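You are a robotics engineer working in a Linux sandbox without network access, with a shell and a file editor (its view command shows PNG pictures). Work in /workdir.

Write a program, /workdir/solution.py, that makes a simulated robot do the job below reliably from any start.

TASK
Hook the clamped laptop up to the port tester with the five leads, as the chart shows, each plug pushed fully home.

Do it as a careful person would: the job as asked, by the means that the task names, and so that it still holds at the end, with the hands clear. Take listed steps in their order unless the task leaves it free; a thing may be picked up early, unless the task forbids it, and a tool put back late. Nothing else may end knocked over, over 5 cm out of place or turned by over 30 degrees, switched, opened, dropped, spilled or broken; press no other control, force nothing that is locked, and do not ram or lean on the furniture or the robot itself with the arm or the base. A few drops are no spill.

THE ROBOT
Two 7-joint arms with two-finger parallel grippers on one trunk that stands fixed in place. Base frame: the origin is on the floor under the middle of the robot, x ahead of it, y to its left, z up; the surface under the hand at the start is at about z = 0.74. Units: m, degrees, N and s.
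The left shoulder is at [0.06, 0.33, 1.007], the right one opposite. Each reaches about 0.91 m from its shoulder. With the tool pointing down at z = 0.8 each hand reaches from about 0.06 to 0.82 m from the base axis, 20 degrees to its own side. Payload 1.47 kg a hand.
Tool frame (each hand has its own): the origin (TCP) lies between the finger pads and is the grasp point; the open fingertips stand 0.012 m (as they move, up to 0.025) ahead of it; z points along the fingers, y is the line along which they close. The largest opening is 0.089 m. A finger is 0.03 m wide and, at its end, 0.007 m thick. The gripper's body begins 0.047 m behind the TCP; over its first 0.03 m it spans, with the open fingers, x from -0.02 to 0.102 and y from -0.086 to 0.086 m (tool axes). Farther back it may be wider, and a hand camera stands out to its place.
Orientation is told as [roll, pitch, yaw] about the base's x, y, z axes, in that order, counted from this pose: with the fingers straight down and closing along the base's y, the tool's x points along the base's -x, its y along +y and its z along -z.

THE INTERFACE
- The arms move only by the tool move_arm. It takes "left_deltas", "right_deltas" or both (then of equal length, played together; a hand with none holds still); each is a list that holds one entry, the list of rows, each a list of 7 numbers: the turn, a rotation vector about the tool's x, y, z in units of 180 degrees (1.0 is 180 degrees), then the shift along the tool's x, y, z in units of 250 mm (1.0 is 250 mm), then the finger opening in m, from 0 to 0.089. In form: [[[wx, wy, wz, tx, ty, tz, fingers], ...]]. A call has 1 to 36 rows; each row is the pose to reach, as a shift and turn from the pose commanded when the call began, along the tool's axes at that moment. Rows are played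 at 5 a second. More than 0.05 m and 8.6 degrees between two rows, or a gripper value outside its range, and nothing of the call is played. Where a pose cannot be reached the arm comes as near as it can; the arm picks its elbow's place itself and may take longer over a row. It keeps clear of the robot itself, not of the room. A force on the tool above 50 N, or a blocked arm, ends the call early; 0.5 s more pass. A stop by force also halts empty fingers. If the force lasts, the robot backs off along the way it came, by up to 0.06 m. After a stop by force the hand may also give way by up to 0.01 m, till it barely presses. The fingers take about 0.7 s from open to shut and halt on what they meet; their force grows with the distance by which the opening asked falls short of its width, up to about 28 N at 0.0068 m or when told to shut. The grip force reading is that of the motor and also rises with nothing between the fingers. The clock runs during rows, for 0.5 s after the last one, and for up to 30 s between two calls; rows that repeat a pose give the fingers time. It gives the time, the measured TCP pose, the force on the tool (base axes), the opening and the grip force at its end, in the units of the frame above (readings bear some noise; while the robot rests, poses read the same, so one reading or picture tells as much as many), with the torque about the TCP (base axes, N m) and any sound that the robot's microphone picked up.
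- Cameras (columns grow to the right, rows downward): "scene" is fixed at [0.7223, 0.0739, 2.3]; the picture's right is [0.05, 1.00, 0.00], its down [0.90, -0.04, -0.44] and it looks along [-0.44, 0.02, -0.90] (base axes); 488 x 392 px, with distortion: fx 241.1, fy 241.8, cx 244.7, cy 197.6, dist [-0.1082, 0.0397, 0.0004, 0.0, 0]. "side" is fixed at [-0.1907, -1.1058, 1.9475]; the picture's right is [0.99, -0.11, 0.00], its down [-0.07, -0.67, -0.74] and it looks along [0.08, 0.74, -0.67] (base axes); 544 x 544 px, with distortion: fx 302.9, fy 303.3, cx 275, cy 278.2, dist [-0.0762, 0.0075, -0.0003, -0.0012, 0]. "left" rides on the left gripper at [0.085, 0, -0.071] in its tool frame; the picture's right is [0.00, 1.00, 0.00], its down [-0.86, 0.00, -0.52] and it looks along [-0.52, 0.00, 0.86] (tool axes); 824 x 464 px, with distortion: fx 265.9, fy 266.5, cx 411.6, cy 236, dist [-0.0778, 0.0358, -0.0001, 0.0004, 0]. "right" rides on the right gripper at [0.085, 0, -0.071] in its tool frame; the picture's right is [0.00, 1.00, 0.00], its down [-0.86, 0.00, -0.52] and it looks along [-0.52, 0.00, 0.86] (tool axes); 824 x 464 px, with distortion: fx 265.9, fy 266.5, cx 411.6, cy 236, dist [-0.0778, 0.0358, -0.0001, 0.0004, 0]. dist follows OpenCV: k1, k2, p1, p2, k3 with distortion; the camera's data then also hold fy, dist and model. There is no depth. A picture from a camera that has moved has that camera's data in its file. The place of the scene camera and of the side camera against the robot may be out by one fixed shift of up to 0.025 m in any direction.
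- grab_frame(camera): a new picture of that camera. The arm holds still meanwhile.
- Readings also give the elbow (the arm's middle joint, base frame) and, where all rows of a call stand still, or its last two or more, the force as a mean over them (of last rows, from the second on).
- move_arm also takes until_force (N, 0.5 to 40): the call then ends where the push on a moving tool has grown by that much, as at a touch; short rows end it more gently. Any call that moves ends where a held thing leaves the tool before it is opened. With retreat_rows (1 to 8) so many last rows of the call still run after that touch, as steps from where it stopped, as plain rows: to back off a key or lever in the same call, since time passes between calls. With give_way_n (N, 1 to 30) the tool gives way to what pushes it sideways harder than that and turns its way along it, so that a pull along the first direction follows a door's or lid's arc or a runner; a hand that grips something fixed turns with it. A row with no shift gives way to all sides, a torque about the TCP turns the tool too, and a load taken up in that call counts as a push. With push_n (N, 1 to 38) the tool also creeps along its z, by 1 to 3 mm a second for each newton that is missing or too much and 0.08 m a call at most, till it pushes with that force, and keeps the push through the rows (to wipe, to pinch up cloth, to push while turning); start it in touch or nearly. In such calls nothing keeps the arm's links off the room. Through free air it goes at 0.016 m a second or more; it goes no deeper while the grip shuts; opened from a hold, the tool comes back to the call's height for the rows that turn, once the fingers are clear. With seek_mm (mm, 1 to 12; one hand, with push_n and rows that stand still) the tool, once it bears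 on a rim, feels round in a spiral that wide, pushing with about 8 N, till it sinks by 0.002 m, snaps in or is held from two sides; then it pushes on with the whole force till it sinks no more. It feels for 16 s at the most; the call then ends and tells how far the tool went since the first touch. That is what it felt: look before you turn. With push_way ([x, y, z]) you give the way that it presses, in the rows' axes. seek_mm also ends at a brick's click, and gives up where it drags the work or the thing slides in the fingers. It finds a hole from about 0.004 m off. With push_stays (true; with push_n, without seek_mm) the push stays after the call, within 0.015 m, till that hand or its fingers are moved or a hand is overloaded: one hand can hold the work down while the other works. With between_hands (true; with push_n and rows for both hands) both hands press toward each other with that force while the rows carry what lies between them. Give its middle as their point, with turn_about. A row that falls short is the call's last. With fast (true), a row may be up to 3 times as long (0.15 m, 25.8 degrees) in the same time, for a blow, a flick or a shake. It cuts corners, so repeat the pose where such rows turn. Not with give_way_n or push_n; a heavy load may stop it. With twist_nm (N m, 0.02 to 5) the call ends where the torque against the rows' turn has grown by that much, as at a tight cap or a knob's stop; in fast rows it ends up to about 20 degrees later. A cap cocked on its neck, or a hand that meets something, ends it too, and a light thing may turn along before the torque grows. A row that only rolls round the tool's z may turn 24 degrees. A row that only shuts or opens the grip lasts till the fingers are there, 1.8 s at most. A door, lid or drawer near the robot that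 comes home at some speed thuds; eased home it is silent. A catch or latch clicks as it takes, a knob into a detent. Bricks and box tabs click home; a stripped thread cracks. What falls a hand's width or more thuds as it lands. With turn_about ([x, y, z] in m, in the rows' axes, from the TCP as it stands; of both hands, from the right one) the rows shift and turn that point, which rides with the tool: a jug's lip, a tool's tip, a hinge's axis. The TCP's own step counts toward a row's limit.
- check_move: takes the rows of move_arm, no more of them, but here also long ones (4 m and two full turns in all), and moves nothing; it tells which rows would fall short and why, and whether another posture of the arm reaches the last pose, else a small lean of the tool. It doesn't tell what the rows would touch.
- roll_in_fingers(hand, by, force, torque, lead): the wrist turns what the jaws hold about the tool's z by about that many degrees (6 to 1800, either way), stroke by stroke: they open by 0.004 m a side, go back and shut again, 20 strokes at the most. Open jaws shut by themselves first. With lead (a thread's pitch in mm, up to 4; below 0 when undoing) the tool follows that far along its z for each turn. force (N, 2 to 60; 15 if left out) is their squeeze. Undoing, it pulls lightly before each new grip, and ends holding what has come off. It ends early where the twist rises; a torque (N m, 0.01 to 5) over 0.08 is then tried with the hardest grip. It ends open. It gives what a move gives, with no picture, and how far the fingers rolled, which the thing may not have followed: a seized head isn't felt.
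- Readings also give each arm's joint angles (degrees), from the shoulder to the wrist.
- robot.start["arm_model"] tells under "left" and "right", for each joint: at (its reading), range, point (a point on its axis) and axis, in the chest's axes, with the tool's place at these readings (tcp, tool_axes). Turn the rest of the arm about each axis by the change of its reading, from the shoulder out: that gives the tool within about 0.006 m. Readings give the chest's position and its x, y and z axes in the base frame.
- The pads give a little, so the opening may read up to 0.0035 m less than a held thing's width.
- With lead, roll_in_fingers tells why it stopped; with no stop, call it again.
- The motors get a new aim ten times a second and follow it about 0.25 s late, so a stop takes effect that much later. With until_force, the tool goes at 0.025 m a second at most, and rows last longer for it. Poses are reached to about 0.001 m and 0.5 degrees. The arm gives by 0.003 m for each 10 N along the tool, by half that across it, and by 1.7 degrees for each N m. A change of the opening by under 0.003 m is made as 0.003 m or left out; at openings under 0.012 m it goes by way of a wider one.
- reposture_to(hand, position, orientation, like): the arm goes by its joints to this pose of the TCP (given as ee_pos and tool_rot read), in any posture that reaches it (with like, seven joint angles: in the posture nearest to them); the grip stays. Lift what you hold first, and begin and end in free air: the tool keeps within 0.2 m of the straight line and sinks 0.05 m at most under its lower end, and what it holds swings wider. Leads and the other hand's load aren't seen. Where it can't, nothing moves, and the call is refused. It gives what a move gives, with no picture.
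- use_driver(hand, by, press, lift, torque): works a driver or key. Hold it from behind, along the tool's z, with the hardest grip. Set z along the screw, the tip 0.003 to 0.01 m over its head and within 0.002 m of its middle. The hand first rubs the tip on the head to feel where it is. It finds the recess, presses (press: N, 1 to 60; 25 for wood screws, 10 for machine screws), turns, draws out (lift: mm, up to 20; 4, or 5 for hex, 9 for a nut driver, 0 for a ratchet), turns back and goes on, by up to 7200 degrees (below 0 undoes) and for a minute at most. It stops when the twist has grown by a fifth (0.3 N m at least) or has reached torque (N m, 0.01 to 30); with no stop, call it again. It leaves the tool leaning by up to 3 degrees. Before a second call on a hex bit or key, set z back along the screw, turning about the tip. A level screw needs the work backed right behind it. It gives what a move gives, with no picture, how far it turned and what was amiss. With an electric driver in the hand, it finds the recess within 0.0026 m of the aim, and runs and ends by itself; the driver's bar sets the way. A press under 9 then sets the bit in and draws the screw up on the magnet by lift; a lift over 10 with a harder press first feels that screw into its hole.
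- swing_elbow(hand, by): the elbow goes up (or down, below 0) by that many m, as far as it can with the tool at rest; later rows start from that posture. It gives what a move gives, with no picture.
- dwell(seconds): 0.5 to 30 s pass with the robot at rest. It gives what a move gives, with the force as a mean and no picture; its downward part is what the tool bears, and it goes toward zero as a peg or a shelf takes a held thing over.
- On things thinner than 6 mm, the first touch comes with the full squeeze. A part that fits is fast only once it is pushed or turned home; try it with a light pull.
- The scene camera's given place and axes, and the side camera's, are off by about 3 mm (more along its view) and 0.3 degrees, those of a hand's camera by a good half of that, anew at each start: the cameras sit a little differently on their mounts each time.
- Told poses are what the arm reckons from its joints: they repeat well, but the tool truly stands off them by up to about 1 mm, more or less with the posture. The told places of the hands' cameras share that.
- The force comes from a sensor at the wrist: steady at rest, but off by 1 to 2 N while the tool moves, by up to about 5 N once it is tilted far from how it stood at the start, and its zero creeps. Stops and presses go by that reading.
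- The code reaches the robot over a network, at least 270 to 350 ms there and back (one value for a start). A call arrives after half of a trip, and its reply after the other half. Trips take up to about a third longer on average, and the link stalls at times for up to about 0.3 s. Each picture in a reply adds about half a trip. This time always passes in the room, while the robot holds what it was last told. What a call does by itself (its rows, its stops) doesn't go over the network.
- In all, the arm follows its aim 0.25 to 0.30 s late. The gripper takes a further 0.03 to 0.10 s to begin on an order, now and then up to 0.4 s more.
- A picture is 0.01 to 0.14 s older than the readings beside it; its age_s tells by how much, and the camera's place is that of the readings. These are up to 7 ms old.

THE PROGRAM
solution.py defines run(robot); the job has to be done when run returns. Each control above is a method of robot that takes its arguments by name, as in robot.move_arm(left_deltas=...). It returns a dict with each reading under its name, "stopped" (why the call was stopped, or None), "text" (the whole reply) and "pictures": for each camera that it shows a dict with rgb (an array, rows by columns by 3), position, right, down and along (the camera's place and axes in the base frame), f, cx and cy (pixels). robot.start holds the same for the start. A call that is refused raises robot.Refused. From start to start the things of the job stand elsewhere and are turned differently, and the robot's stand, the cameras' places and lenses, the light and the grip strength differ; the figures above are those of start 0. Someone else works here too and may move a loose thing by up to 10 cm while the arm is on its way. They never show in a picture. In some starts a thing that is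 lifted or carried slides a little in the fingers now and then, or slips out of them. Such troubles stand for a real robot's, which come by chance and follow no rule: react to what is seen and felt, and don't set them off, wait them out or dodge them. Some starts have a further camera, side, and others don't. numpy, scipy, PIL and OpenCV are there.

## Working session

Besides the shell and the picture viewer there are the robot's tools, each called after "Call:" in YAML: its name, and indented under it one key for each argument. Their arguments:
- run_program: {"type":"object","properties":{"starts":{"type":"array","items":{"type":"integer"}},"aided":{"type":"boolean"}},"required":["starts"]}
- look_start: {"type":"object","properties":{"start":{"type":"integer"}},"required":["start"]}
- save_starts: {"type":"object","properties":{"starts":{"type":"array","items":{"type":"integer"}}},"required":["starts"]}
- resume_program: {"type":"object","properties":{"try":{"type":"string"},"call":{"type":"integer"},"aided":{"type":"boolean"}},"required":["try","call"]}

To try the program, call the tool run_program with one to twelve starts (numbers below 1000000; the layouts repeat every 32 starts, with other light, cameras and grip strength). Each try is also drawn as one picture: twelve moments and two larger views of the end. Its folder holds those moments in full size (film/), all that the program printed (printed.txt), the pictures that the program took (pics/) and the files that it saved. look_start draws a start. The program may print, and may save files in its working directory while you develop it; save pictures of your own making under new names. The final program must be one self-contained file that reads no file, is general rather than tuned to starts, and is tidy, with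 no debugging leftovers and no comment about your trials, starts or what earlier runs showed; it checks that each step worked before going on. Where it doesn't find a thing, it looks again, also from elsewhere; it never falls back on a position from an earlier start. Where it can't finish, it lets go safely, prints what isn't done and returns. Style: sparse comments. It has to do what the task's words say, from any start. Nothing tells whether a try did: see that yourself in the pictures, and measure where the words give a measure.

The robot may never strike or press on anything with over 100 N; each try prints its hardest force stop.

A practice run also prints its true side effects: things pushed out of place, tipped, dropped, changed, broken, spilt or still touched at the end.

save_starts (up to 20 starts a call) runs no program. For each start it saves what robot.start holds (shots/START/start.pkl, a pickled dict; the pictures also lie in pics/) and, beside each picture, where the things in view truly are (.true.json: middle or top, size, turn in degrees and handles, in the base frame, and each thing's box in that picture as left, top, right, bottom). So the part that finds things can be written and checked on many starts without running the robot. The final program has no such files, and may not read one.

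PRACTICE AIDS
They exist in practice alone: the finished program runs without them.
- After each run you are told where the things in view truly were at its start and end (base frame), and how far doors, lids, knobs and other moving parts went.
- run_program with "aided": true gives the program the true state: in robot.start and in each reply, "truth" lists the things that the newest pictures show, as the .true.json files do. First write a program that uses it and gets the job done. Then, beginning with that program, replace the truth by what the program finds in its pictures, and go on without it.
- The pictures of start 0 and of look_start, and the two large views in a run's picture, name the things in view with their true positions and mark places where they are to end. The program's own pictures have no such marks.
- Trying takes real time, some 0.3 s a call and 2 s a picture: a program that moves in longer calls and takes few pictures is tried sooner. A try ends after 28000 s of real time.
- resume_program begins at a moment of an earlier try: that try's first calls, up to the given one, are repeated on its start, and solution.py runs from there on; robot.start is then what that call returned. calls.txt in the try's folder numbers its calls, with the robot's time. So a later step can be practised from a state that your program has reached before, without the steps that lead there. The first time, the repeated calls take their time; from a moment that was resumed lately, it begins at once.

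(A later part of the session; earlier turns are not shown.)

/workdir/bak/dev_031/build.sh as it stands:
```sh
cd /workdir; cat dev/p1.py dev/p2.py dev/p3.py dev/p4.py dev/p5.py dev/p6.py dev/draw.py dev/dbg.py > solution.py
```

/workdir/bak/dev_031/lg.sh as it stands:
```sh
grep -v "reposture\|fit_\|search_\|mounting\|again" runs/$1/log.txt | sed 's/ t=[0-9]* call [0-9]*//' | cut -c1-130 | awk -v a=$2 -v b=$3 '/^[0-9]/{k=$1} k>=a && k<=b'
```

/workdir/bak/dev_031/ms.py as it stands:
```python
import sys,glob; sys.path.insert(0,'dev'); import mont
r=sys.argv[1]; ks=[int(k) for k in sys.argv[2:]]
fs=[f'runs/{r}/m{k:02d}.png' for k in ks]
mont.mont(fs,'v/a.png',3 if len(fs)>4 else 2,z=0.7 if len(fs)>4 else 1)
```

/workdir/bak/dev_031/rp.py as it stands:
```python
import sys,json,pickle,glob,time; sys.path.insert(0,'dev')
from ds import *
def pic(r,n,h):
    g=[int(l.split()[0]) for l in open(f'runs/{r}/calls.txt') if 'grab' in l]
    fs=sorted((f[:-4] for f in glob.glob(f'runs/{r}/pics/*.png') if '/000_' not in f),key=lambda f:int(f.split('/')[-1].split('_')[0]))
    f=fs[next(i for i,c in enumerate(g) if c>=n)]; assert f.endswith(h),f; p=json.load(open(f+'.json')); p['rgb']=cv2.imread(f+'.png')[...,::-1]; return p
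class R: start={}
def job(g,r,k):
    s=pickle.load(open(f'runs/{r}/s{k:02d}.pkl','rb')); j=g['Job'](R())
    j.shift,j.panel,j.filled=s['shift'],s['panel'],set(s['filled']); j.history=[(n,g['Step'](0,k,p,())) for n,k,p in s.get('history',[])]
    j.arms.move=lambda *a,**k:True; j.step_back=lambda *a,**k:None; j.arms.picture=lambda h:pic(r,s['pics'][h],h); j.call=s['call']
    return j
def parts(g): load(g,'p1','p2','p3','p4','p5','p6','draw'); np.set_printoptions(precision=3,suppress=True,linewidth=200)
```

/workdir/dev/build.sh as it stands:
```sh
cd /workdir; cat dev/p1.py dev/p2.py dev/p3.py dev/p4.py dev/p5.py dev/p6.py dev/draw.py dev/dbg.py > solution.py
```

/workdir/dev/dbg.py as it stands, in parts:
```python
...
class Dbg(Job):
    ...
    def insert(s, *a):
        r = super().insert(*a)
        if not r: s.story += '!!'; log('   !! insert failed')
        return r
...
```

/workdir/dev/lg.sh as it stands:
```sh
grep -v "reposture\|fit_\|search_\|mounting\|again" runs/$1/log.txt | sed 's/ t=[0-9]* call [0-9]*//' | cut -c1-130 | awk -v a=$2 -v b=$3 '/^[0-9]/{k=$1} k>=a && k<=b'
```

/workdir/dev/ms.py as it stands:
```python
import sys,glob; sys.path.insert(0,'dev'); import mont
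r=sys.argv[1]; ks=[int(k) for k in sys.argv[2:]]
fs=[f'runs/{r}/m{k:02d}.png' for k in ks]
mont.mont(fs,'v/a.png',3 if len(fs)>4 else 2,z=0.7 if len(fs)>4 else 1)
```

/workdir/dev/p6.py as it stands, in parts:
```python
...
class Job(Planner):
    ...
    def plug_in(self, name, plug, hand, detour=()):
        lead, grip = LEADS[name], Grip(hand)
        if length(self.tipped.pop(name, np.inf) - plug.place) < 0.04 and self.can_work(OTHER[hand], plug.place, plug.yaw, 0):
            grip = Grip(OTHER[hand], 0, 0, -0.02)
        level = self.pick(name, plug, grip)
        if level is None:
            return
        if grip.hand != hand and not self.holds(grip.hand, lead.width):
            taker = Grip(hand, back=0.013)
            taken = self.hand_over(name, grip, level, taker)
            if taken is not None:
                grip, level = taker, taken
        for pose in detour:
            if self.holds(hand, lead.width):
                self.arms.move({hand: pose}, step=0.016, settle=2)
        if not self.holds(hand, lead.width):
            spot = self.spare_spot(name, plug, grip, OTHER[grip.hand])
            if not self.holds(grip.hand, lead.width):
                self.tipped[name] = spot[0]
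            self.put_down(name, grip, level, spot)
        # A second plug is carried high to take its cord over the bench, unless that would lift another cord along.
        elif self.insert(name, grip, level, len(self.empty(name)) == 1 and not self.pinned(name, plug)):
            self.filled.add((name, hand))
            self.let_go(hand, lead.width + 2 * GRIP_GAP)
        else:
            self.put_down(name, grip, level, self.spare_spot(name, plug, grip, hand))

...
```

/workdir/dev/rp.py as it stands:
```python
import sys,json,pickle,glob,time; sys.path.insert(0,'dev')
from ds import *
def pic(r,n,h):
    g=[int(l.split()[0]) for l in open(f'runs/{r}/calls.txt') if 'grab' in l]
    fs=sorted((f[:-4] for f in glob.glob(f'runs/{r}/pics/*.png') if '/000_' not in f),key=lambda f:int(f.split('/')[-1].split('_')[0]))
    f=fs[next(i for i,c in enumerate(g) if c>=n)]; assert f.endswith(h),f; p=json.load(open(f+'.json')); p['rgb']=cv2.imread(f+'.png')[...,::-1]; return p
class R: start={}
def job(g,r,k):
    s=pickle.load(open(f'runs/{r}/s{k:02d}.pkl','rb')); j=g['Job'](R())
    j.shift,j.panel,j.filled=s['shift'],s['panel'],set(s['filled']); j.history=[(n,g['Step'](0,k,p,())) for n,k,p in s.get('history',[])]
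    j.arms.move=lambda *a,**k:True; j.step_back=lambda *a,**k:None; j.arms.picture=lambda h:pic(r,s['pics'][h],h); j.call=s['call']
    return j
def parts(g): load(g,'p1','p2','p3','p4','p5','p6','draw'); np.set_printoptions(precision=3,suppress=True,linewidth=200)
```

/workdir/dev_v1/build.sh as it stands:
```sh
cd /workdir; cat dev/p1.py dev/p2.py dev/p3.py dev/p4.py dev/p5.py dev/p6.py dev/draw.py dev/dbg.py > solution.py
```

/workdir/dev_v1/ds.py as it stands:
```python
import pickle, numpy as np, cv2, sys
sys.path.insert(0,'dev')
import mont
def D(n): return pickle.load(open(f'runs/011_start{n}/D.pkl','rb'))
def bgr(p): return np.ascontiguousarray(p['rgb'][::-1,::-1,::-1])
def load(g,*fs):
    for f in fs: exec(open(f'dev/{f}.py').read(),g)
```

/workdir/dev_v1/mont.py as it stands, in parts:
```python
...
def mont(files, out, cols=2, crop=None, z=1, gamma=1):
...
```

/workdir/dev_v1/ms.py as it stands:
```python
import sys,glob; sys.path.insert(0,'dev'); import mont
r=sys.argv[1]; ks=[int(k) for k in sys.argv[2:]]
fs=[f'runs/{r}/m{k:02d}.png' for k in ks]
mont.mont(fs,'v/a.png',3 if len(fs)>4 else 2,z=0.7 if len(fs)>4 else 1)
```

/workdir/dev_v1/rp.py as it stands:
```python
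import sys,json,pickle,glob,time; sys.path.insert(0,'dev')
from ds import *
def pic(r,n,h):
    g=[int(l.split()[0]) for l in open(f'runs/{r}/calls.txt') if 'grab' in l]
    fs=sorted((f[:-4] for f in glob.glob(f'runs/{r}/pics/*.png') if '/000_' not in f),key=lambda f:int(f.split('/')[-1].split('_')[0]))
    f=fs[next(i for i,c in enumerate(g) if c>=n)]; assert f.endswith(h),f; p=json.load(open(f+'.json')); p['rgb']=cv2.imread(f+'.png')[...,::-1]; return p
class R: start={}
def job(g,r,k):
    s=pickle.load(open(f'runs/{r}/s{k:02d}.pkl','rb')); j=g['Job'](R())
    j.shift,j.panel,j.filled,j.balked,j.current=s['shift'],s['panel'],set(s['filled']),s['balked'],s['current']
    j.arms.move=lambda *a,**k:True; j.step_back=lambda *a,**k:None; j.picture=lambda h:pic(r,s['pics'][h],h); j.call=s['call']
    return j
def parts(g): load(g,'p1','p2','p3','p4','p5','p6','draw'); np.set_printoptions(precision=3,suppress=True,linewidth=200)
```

View /workdir/v/a.png

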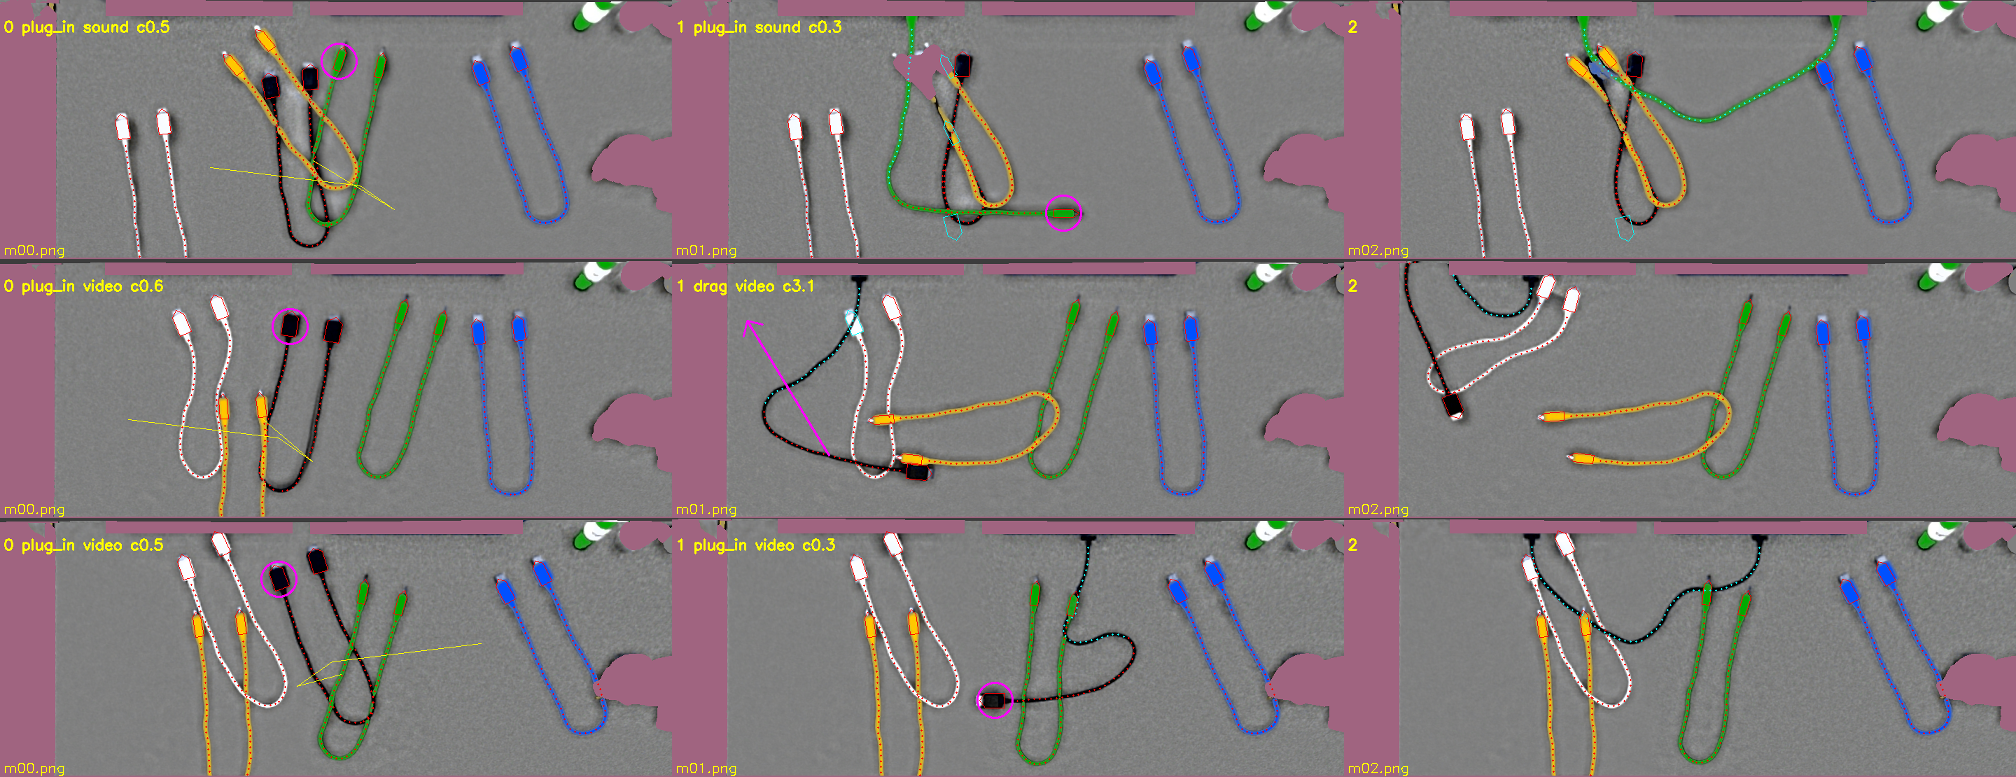

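```bash
cd /workdir && sed -i 's/self.arms.move({hand: pose}, step=0.016, settle=2)/self.arms.move({hand: pose}, step=0.016, settle=7)/' dev/p6.py && sh dev/build.sh
```

```text
(no output)
```

Call:
run_program:
  starts: [73,68,47,45,39,105]

```text
start 73: the program ran to its end; ended at 777 s after 347 calls; force stops 0; side effects: none; picture: runs/035_start73/film.png
truly, at the start (base frame, m): power lead middle [0.473, 0.009, 0.744]; power plug middle [0.563, 0.112, 0.746], turned -52.0 degrees; power plug middle [0.598, 0.067, 0.746], turned -54.0 degrees; network lead middle [0.433, -0.314, 0.743]; network plug middle [0.552, -0.241, 0.747], turned -70.0 degrees; network plug middle [0.571, -0.295, 0.747], turned -70.0 degrees; video lead middle [0.405, 0.015, 0.745]; video plug middle [0.532, 0.059, 0.746], turned -81.0 degrees; video plug middle [0.544, 0.004, 0.746], turned -89.0 degrees; data lead middle [0.341, 0.22, 0.743]; data plug middle [0.47, 0.268, 0.745], turned -82.0 degrees; data plug middle [0.478, 0.211, 0.745], turned -82.0 degrees; sound lead middle [0.435, -0.039, 0.744]; sound plug middle [0.573, -0.041, 0.746], turned -106.0 degrees; sound plug middle [0.563, -0.098, 0.745], turned -101.0 degrees; swab tube middle [0.625, -0.387, 0.784], turned -90.0 degrees
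truly, at the end (base frame, m): power lead middle [0.52, 0.071, 0.763]; power plug middle [0.621, 0.243, 0.782], turned -89.0 degrees; power plug middle [0.621, -0.083, 0.782], turned -91.0 degrees; network lead middle [0.52, 0.046, 0.759]; network plug middle [0.622, 0.21, 0.782], turned -90.0 degrees; network plug middle [0.623, -0.116, 0.782], turned -90.0 degrees; video lead middle [0.518, 0.011, 0.763]; video plug middle [0.621, -0.15, 0.782], turned 90.0 degrees; video plug middle [0.62, 0.177, 0.782], turned 90.0 degrees; data lead middle [0.531, -0.036, 0.761]; data plug middle [0.62, 0.144, 0.781], turned -90.0 degrees; data plug middle [0.62, -0.216, 0.781], turned -90.0 degrees; sound lead middle [0.53, -0.069, 0.76]; sound plug middle [0.623, 0.111, 0.782], turned -90.0 degrees; sound plug middle [0.623, -0.249, 0.782], turned -90.0 degrees; swab tube middle [0.625, -0.387, 0.784], turned -90.0 degrees
10 filled  Ls Is dn dn rn4 In In dp rd Id (nosnap) Id rv5 Iv4 dv Iv rp Ip IpPPPPPPPPPP

start 68: the program ran to its end; ended at 752 s after 352 calls; force stops 0; side effects: none; picture: runs/035_start68/film.png
truly, at the start (base frame, m): power lead middle [0.298, -0.005, 0.741]; power plug middle [0.433, 0.02, 0.746], turned -92.0 degrees; power plug middle [0.431, -0.038, 0.746], turned -92.0 degrees; network lead middle [0.439, -0.336, 0.744]; network plug middle [0.577, -0.317, 0.747], turned -92.0 degrees; network plug middle [0.572, -0.374, 0.747], turned -92.0 degrees; video lead middle [0.383, 0.006, 0.745]; video plug middle [0.518, -0.008, 0.746], turned -112.0 degrees; video plug middle [0.497, -0.062, 0.746], turned -112.0 degrees; data lead middle [0.479, 0.096, 0.743]; data plug middle [0.6, 0.159, 0.745], turned -75.0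 degrees; data plug middle [0.615, 0.103, 0.745], turned -75.0 degrees; sound lead middle [0.421, -0.259, 0.744]; sound plug middle [0.52, -0.162, 0.745], turned -54.0 degrees; sound plug middle [0.554, -0.21, 0.745], turned -58.0 degrees; swab tube middle [0.625, -0.437, 0.784], turned -90.0 degrees
truly, at the end (base frame, m): power lead middle [0.52, 0.03, 0.759]; power plug middle [0.621, 0.193, 0.781], turned -90.0 degrees; power plug middle [0.621, -0.134, 0.782], turned -90.0 degrees; network lead middle [0.519, -0.001, 0.763]; network plug middle [0.622, 0.159, 0.782], turned -90.0 degrees; network plug middle [0.623, -0.167, 0.782], turned -90.0 degrees; video lead middle [0.52, -0.045, 0.757]; video plug middle [0.62, 0.127, 0.782], turned -90.0 degrees; video plug middle [0.62, -0.2, 0.782], turned -90.0 degrees; data lead middle [0.531, -0.086, 0.763]; data plug middle [0.62, 0.094, 0.782], turned -90.0 degrees; data plug middle [0.621, -0.266, 0.782], turned -90.0 degrees; sound lead middle [0.555, -0.118, 0.776]; sound plug middle [0.623, -0.298, 0.782], turned -91.0 degrees; sound plug middle [0.623, 0.06, 0.782], turned 81.0 degrees; swab tube middle [0.625, -0.437, 0.784], turned -90.0 degrees
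10 filled  Iv Iv Ip dp Ip dd dd rd Id Id Ln dn dn rn^ In ds5 rs5 Is Is (nosnap)PPPPPPPPPP

start 47: the program ran to its end; ended at 1343 s after 669 calls; force stops 1, the hardest at 50 N; side effects: none; picture: runs/035_start47/film.png
truly, at the start (base frame, m): power lead middle [0.379, 0.154, 0.744]; power plug middle [0.511, 0.11, 0.746], turned -124.0 degrees; power plug middle [0.476, 0.06, 0.746], turned -114.0 degrees; network lead middle [0.447, -0.245, 0.743]; network plug middle [0.584, -0.225, 0.747], turned -94.0 degrees; network plug middle [0.581, -0.283, 0.747], turned -94.0 degrees; video lead middle [0.441, -0.021, 0.743]; video plug middle [0.56, 0.048, 0.746], turned -72.0 degrees; video plug middle [0.578, -0.007, 0.746], turned -72.0 degrees; data lead middle [0.323, 0.158, 0.744]; data plug middle [0.435, 0.238, 0.746], turned -67.0 degrees; data plug middle [0.456, 0.185, 0.745], turned -72.0 degrees; sound lead middle [0.427, -0.107, 0.743]; sound plug middle [0.565, -0.081, 0.745], turned -91.0 degrees; sound plug middle [0.563, -0.139, 0.745], turned -91.0 degrees; swab tube middle [0.625, -0.387, 0.784], turned -90.0 degrees
truly, at the end (base frame, m): power lead middle [0.283, -0.074, 0.029]; network lead middle [0.519, 0.047, 0.762]; network plug middle [0.622, 0.21, 0.782], turned -90.0 degrees; network plug middle [0.622, -0.116, 0.782], turned -90.0 degrees; video lead middle [0.52, 0.014, 0.758]; video plug middle [0.62, 0.177, 0.782], turned -90.0 degrees; video plug middle [0.621, -0.149, 0.782], turned -90.0 degrees; data lead middle [0.53, -0.036, 0.764]; data plug middle [0.62, 0.143, 0.782], turned -90.0 degrees; data plug middle [0.621, -0.216, 0.782], turned -90.0 degrees; sound lead middle [0.53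, -0.07, 0.761]; sound plug middle [0.623, 0.111, 0.782], turned -90.0 degrees; sound plug middle [0.623, -0.249, 0.782], turned -91.0 degrees; swab tube middle [0.625, -0.387, 0.784], turned -90.0 degrees; hookup chart middle [0.869, -0.175, 0.873], turned -90.0 degrees
8 filled  Iv Iv ds Is ds Is Ld Id rp5^! dp dn dn rn In In dp8^ dp10 dp10 Dp13 Dp15^ Dp16^ Dp18^ Dp19^ Dp21^ Dp21^ Dp23^ Dp24^ Dp24^ Dp26^ Dp26^ Dp27^ Dp29^ Dp29^ Dp31^ Dp32^ Dp32^ Dp33^ Dp34^ Dp34^ Dp36^ Dp37^ Dp38^ Dp38^ Dp40^ Dp41^ Dp41^ Dp44^ Dp44^ Dp44^ Dp46^ Dp47^ Dp47^ Dp49^ Dp50^ Dp45^ Dp50^ Dp53^ Dp53^ Dp49^ rp???PPPPPPPP???

start 45: the program ran to its end; ended at 801 s after 369 calls; force stops 0; side effects: none; picture: runs/035_start45/film.png
truly, at the start (base frame, m): power lead middle [0.359, 0.096, 0.742]; power plug middle [0.492, 0.124, 0.746], turned -86.0 degrees; power plug middle [0.495, 0.07, 0.746], turned -87.0 degrees; network lead middle [0.469, -0.279, 0.743]; network plug middle [0.601, -0.236, 0.747], turned -84.0 degrees; network plug middle [0.607, -0.294, 0.747], turned -84.0 degrees; video lead middle [0.475, 0.026, 0.744]; video plug middle [0.611, 0.029, 0.746], turned -99.0 degrees; video plug middle [0.602, -0.028, 0.746], turned -99.0 degrees; data lead middle [0.493, 0.15, 0.743]; data plug middle [0.611, 0.184, 0.745], turned -67.0 degrees; data plug middle [0.634, 0.13, 0.745], turned -67.0 degrees; sound lead middle [0.492, -0.115, 0.743]; sound plug middle [0.631, -0.127, 0.745], turned -107.0 degrees; sound plug middle [0.614, -0.183, 0.745], turned -107.0 degrees; swab tube middle [0.675, -0.387, 0.784], turned -90.0 degrees
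truly, at the end (base frame, m): power lead middle [0.569, 0.082, 0.759]; power plug middle [0.671, -0.084, 0.782], turned 90.0 degrees; power plug middle [0.671, 0.243, 0.782], turned 90.0 degrees; network lead middle [0.569, 0.048, 0.763]; network plug middle [0.672, 0.21, 0.782], turned -92.0 degrees; network plug middle [0.673, -0.116, 0.782], turned -90.0 degrees; video lead middle [0.569, 0.015, 0.757]; video plug middle [0.67, 0.177, 0.782], turned -90.0 degrees; video plug middle [0.67, -0.15, 0.781], turned -90.0 degrees; data lead middle [0.584, -0.031, 0.761]; data plug middle [0.67, 0.144, 0.782], turned -90.0 degrees; data plug middle [0.671, -0.216, 0.782], turned -90.0 degrees; sound lead middle [0.58, -0.069, 0.763]; sound plug middle [0.673, 0.111, 0.782], turned -90.0 degrees; sound plug middle [0.673, -0.249, 0.782], turned -90.0 degrees; swab tube middle [0.675, -0.387, 0.784], turned -90.0 degrees
10 filled  Lv rv! dv5 rv Iv dd dd rd Id Id Ip4 dp Ip ds ds Is Is dn rn In InPPPPPPPPPP

start 39: the program ran to its end; ended at 770 s after 361 calls; force stops 0; side effects: none; picture: runs/035_start39/film.png
truly, at the start (base frame, m): power lead middle [0.417, 0.219, 0.743]; power plug middle [0.549, 0.262, 0.746], turned -81.0 degrees; power plug middle [0.553, 0.2, 0.746], turned -83.0 degrees; network lead middle [0.492, -0.262, 0.743]; network plug middle [0.602, -0.176, 0.747], turned -64.0 degrees; network plug middle [0.628, -0.228, 0.747], turned -64.0 degrees; video lead middle [0.506, 0.069, 0.744]; video plug middle [0.618, 0.145, 0.746], turned -73.0 degrees; video plug middle [0.643, 0.092, 0.746], turned -71.0 degrees; data lead middle [0.526, 0.197, 0.744]; data plug middle [0.628, 0.277, 0.745], turned -71.0 degrees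; data plug middle [0.666, 0.228, 0.745], turned -65.0 degrees; sound lead middle [0.46, 0.037, 0.744]; sound plug middle [0.6, 0.027, 0.746], turned -101.0 degrees; sound plug middle [0.584, -0.027, 0.745], turned -106.0 degrees
truly, at the end (base frame, m): power lead middle [0.569, 0.18, 0.762]; power plug middle [0.671, 0.343, 0.782], turned -91.0 degrees; power plug middle [0.671, 0.016, 0.782], turned -90.0 degrees; network lead middle [0.568, 0.141, 0.764]; network plug middle [0.672, 0.309, 0.782], turned -90.0 degrees; network plug middle [0.672, -0.017, 0.782], turned -90.0 degrees; video lead middle [0.572, 0.115, 0.757]; video plug middle [0.67, -0.05, 0.781], turned -90.0 degrees; video plug middle [0.67, 0.276, 0.782], turned 91.0 degrees; data lead middle [0.581, 0.061, 0.764]; data plug middle [0.671, 0.243, 0.782], turned -90.0 degrees; data plug middle [0.67, -0.116, 0.781], turned -90.0 degrees; sound lead middle [0.58, 0.03, 0.761]; sound plug middle [0.673, 0.21, 0.782], turned -89.0 degrees; sound plug middle [0.673, -0.149, 0.782], turned -91.0 degrees; screen cloth middle [0.488, -0.091, 0.752], its own corners [[0.529, 0.092, 0.758], [0.509, -0.082, 0.741], [0.561, -0.257, 0.741], [0.398, -0.063, 0.741]], 37% lying open
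10 filled  Lv dv^ Iv ds ds Is Is dd dd dd Id Id dp Ip Ip dn dn dn rn In InPPPPPPPPPP

start 105: the program ran to its end; ended at 949 s after 414 calls; force stops 0; side effects: none; picture: runs/035_start105/film.png
truly, at the start (base frame, m): power lead middle [0.473, 0.009, 0.744]; power plug middle [0.563, 0.112, 0.746], turned -52.0 degrees; power plug middle [0.598, 0.067, 0.746], turned -54.0 degrees; network lead middle [0.433, -0.314, 0.743]; network plug middle [0.552, -0.241, 0.747], turned -70.0 degrees; network plug middle [0.571, -0.295, 0.747], turned -70.0 degrees; video lead middle [0.405, 0.015, 0.745]; video plug middle [0.532, 0.059, 0.746], turned -81.0 degrees; video plug middle [0.544, 0.004, 0.746], turned -89.0 degrees; data lead middle [0.341, 0.22, 0.743]; data plug middle [0.47, 0.268, 0.745], turned -82.0 degrees; data plug middle [0.478, 0.211, 0.745], turned -82.0 degrees; sound lead middle [0.435, -0.039, 0.744]; sound plug middle [0.573, -0.041, 0.746], turned -106.0 degrees; sound plug middle [0.563, -0.098, 0.745], turned -101.0 degrees; swab tube middle [0.625, -0.387, 0.784], turned -90.0 degrees
truly, at the end (base frame, m): power lead middle [0.527, 0.07, 0.768]; power plug middle [0.621, 0.243, 0.782], turned -164.0 degrees; power plug middle [0.621, -0.084, 0.782], turned -174.0 degrees; network lead middle [0.52, 0.048, 0.758]; network plug middle [0.622, 0.209, 0.782], turned -90.0 degrees; network plug middle [0.622, -0.117, 0.782], turned -90.0 degrees; video lead middle [0.53, -0.029, 0.759]; video plug middle [0.62, -0.15, 0.782], turned 90.0 degrees; video plug middle [0.407, -0.031, 0.752], turned -26.0 degrees; data lead middle [0.531, -0.036, 0.762]; data plug middle [0.62, 0.143, 0.782], turned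 -90.0 degrees; data plug middle [0.62, -0.216, 0.781], turned -90.0 degrees; sound lead middle [0.53, -0.069, 0.759]; sound plug middle [0.623, 0.11, 0.782], turned -89.0 degrees; sound plug middle [0.623, -0.249, 0.782], turned -91.0 degrees; swab tube middle [0.625, -0.387, 0.784], turned -90.0 degrees
10 filled  Ls Is dn dn rn In In rd Id Id dp dp4 dv dp dv Iv dv SvP SvP SvP Dv7 Iv dp rp Ip IpPPPPPPPPPP
```

```bash
cd /workdir; sh dev/lg.sh 035_start47 5 21; python dev/ms.py 035_start47 6 7 8 9 10 15 16 17 18 19 40 59
```

```text
5 plug_in sound c0.3 (0.17 -0.12 46) left
6 LIFT data c0.6 left (0.20 0.23 23) via (0.21 0.13 0) tail (0.27 -0.00 0)
7 plug_in data c0.4 (0.27 0.03 -83) right
8 relay power c4.5 (0.12 0.11 -8) ('left', 0, 0) >(0.23 0.00 35)
   lower rest 0.0103
   !! opening 0.0194
   !! opening 0.0194
   !! pick failed
9 drag power c1.8 left (0.32 0.18 -3)>(0.36 0.21 -3)
10 drag network c1.2 right (0.10 -0.30 12)>(0.19 -0.32 12)
11 drag network c1.2 right (0.12 -0.24 0)>(0.24 -0.25 0)
12 relay network c1.5 (0.18 -0.25 -0) ('right', 0, -15) >(0.23 0.00 35)
13 plug_in network c0.2 (0.14 -0.31 -35) right
14 plug_in network c0.3 (0.23 0.00 76) left
15 drag power c8.3 right (0.21 0.13 -12)>(0.29 0.26 -50)
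   lower rest 0.0035
16 drag power c10.1 left (0.34 0.20 -23)>(0.34 0.26 -37)
17 drag power c10.4 left (0.32 0.25 132)>(0.30 0.33 111)
18 drag power c13.2 left (0.29 0.32 107)>(0.25 0.42 87)
19 drag power c14.8 left (0.26 0.30 104)>(0.20 0.35 66)
   lower rest 0.0120
20 drag power c16.4 left (0.26 0.32 111)>(0.21 0.37 79)
   lower rest 0.0035
21 drag power c17.7 left (0.26 0.30 106)>(0.20 0.35 67)
   lower rest 0.0119
```

View /workdir/v/a.png

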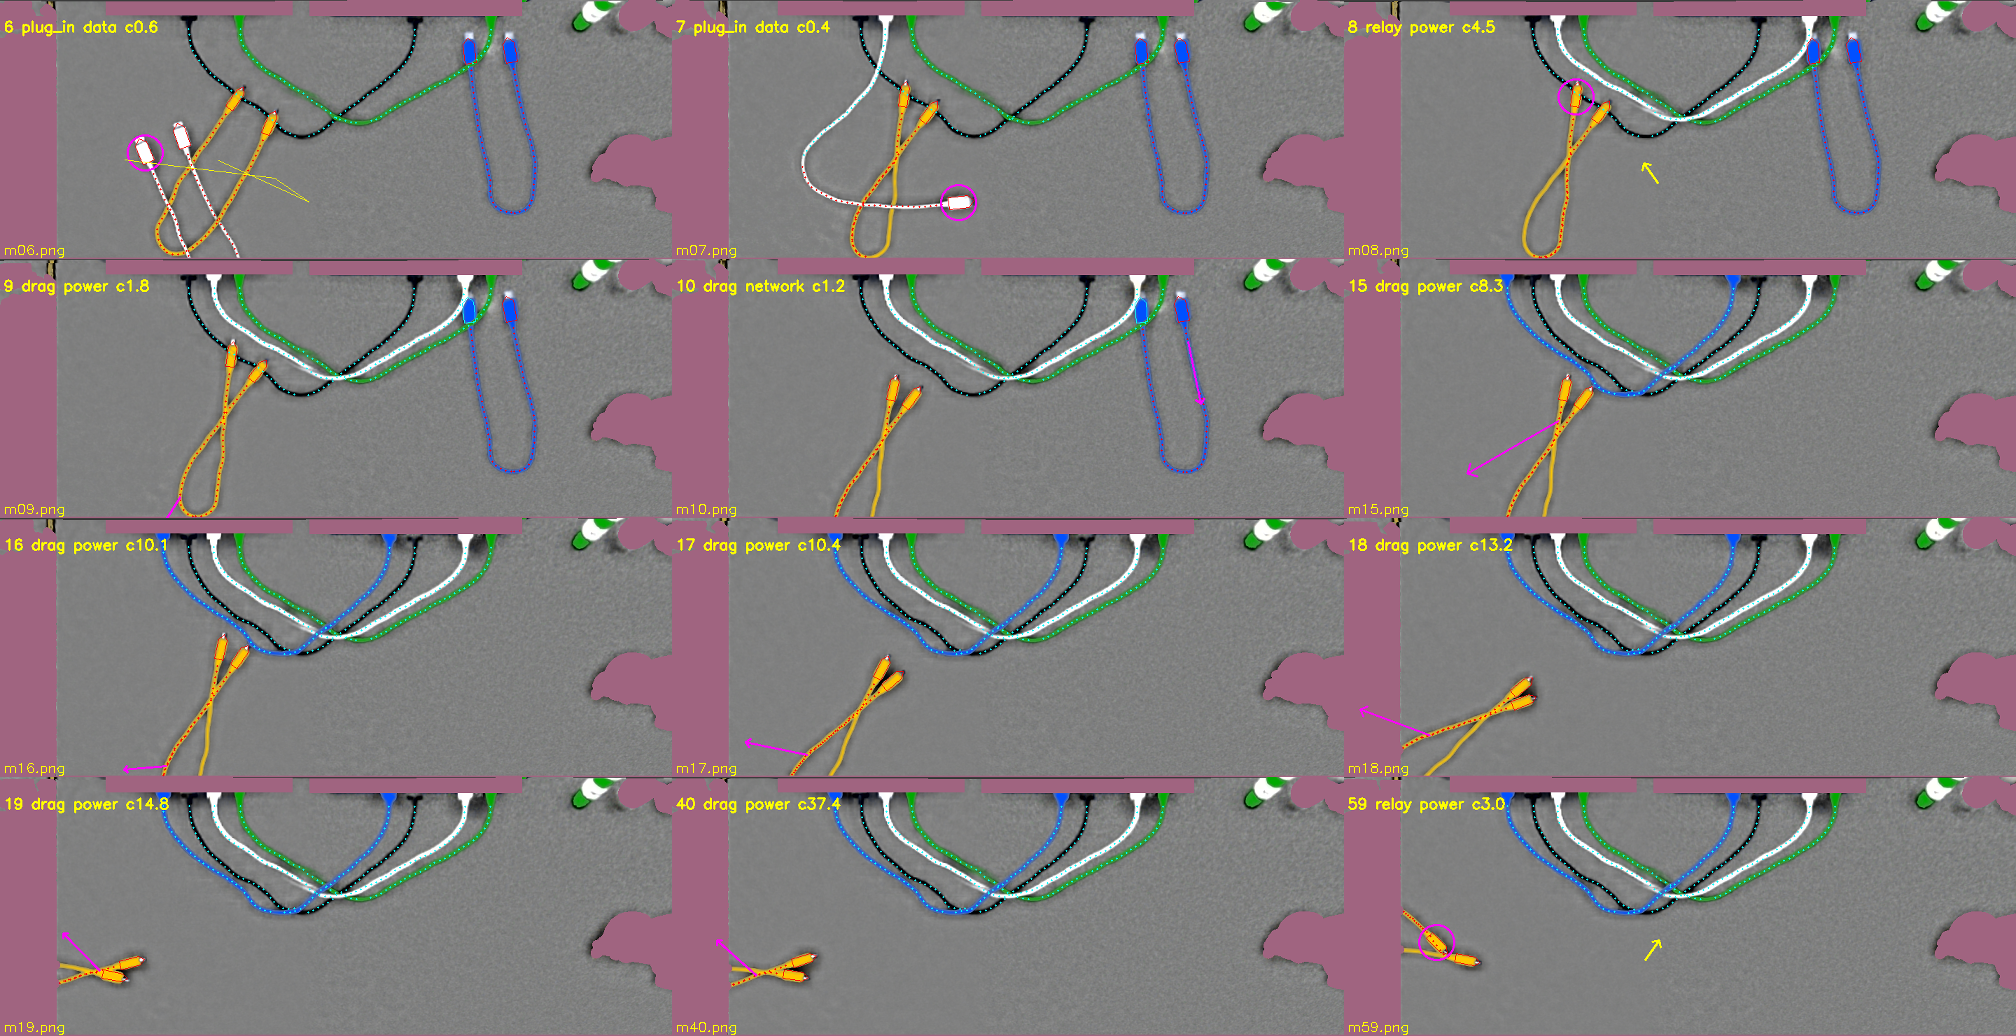

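```bash
cd /workdir && sh dev/lg.sh 035_start47 58 61; sh dev/lg.sh 035_start105 14 22; grep again runs/035_start105/log.txt | cut -c1-70 | grep video; python dev/ms.py 035_start105 14 15 16 17 19 20 21 22 26
```

```text
58 drag power c48.6 left (0.26 0.34 86)>(0.17 0.37 54)
   lower rest 0.0025
59 relay power c3.0 (0.22 0.31 -135) ('left', 180, 0) >(0.23 0.00 -35)
  !! heard thud, thud call 589
  !! survey 60 misses ['power']
  !! survey 61 misses ['power']
  !! survey 62 misses ['power']
  !! survey 63 misses ['power']
  !! survey 64 misses ['power']
  !! survey 65 misses ['power']
14 drag video c2.4 left (0.18 -0.12 60)>(0.27 -0.12 25)
15 plug_in video c0.3 (0.21 -0.09 31) left
16 drag video c2.7 left (0.20 0.15 148)>(0.19 0.33 142)
  !! heard pop call 234
  skew {('video', 'left'): 34}
17 straighten video left 34
  skew {('video', 'left'): 34}
18 straighten video left 34
  skew {('video', 'left'): 35}
19 straighten video left 35
  skew {('video', 'left'): 34}
20 drag video c6.8 left (0.13 0.25 129)>(0.34 0.26 169)
  skew {('video', 'left'): 35}
21 plug_in video c0.5 (0.23 0.24 -11) right
  skew {('video', 'left'): 35}
22 drag power c1.7 right (0.32 -0.25 -55)>(0.20 -0.27 -24)
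  skew {('video', 'left'): 35}
   again ('video', 'left') None
   again ('video', 'left') None
   again ('video', 'left') None
   again ('video', 'left') [ 1.4   -0.112 -0.5  ]
   again ('video', 'right') [0.4   0.345 0.3  ]
```

View /workdir/v/a.png

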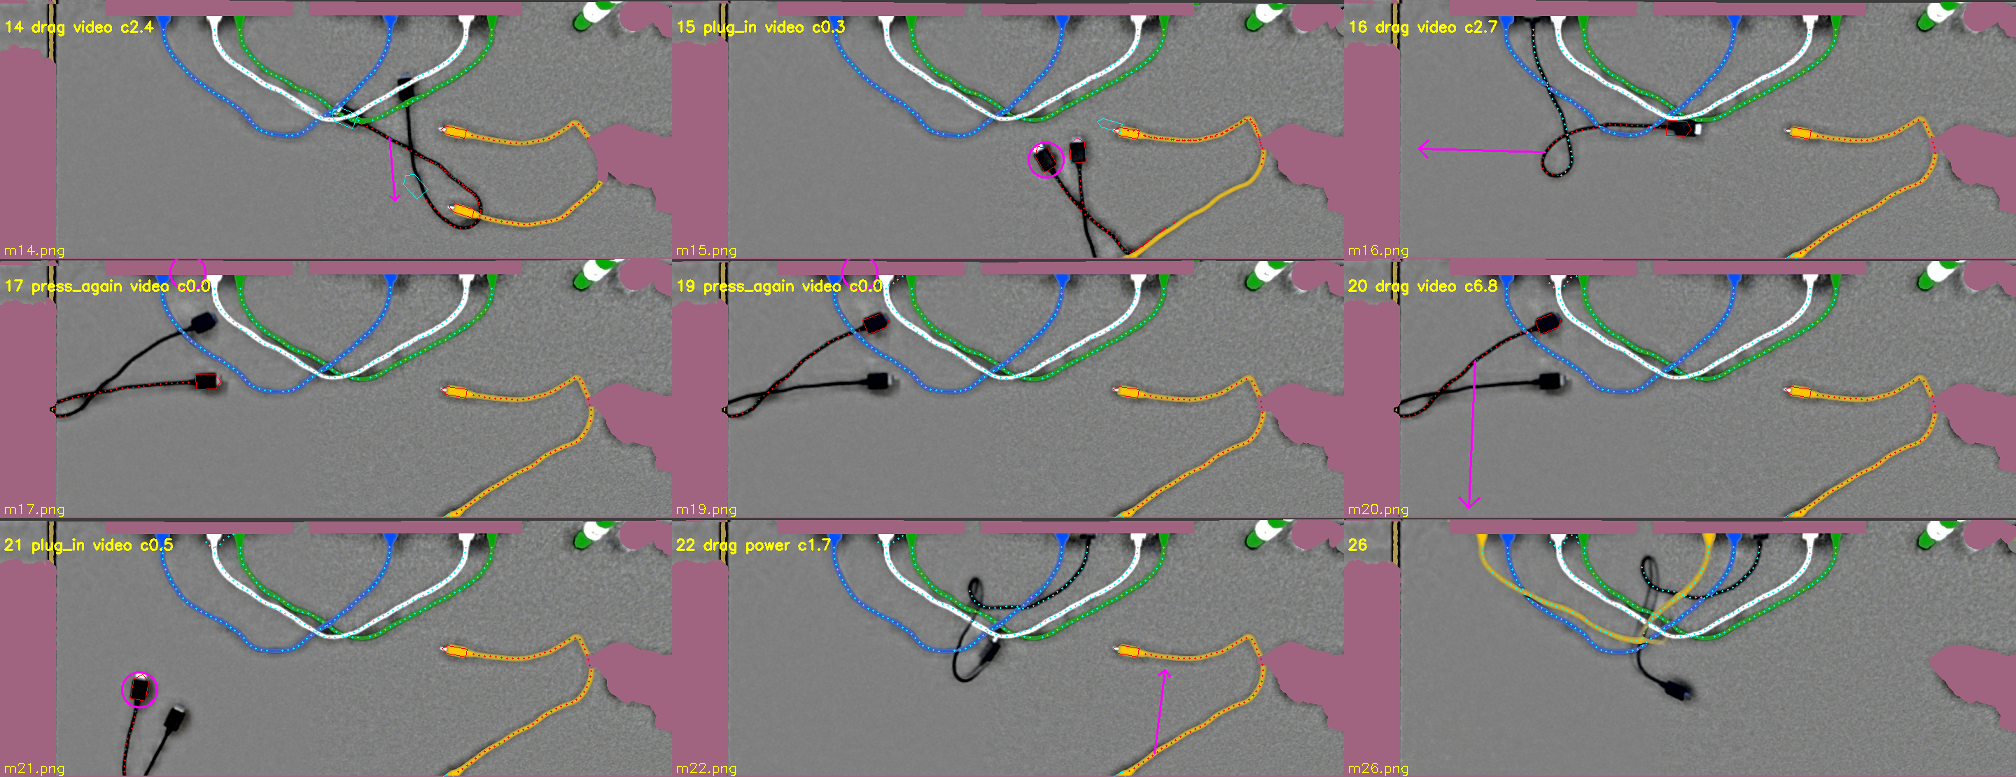

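```bash
cd /workdir && sed -n '580,594p' runs/035_start47/calls.txt | tr '\n' ';'; grep -n "stopped" runs/035_start47/log.txt | cut -c1-200; sh dev/lg.sh 035_start68 10 22; python - <<'P'
import sys,glob; sys.path.insert(0,'dev'); import mont
from rp import *
a=pic('035_start47',582,'left')['rgb'][...,::-1] if 0 else None
fs=sorted(glob.glob('runs/035_start47/pics/*.png'),key=lambda f:int(f.split('/')[-1].split('_')[0]))
g=[int(l.split()[0]) for l in open('runs/035_start47/calls.txt') if 'grab' in l]
fs=[f for f in fs if '/000_' not in f]
sel=[f for f,c in zip(fs,g) if 578<=c<=594 and f.endswith('left.png')]
print(sel)
mont.mont(sel[:2]+[f'runs/035_start68/m{k:02d}.png' for k in (10,11,12,13,14,15,16,17,18,20)],'v/a.png',3,z=0.68)
P
```

```text
580 1185.7 s move_arm;581 1186.0 s grab_frame;582 1187.7 s move_arm;583 1190.1 s move_arm;584 1191.4 s move_arm;585 1193.0 s move_arm;586 1196.5 s move_arm;587 1197.7 s move_arm;588 1199.9 s move_arm;589 1201.7 s move_arm;590 1203.1 s move_arm;591 1208.0 s move_arm;592 1209.9 s reposture_to;593 1210.2 s grab_frame;594 1210.7 s grab_frame;108:  !! stopped stopped in row 4 (left hand): the force on the tool passed its limit at 50 N (the readings are from after the  call 490
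10 LIFT network c0.7 right (0.06 -0.33 0) via (0.21 -0.28 0) tail (0.27 0.02 0)
11 drag network c1.8 right (0.32 -0.14 -61)>(0.26 -0.28 -34)
12 drag network c2.3 right (0.28 -0.25 -52)>(0.25 -0.38 -52)
13 relay network c1.5 (0.32 -0.40 -155) ('right', 0, -15) >(0.23 0.00 35)
  !! reach 195 right hand out of reach, approached as far as the arm can: row 22 (row 22: joint 3, 7 at its end (1 is at the shoul
  !! reach 196 right hand out of reach, approached as far as the arm can: row 1 (row 1: joint 3, 7 at its end (1 is at the shoulde
  !! reach 197 right hand out of reach, approached as far as the arm can: row 6 (row 6: joint 3, 7 at its end (1 is at the shoulde
   lower rest 0.0535
14 plug_in network c0.3 (0.22 0.00 55) left
15 drag sound c5.3 left (0.30 -0.24 -81)>(0.37 -0.29 -85)
16 relay sound c4.5 (0.22 -0.17 20) ('right', 0, 0) >(0.23 0.00 -35)
17 plug_in sound c0.2 (0.23 0.00 4) left
18 plug_in sound c0.8 (0.22 -0.07 -102) right
  !! reach 266 right hand out of reach, approached as far as the arm can: row 18 (row 18: joint 3, 7 at its end (1 is at the shoul
   push 26 [-3.412  1.3   -0.4  ] None
   push 33 [ 6.2 -0.2  0.8] snap
['runs/035_start47/pics/636_left.png', 'runs/035_start47/pics/639_left.png', 'runs/035_start47/pics/651_left.png']
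```

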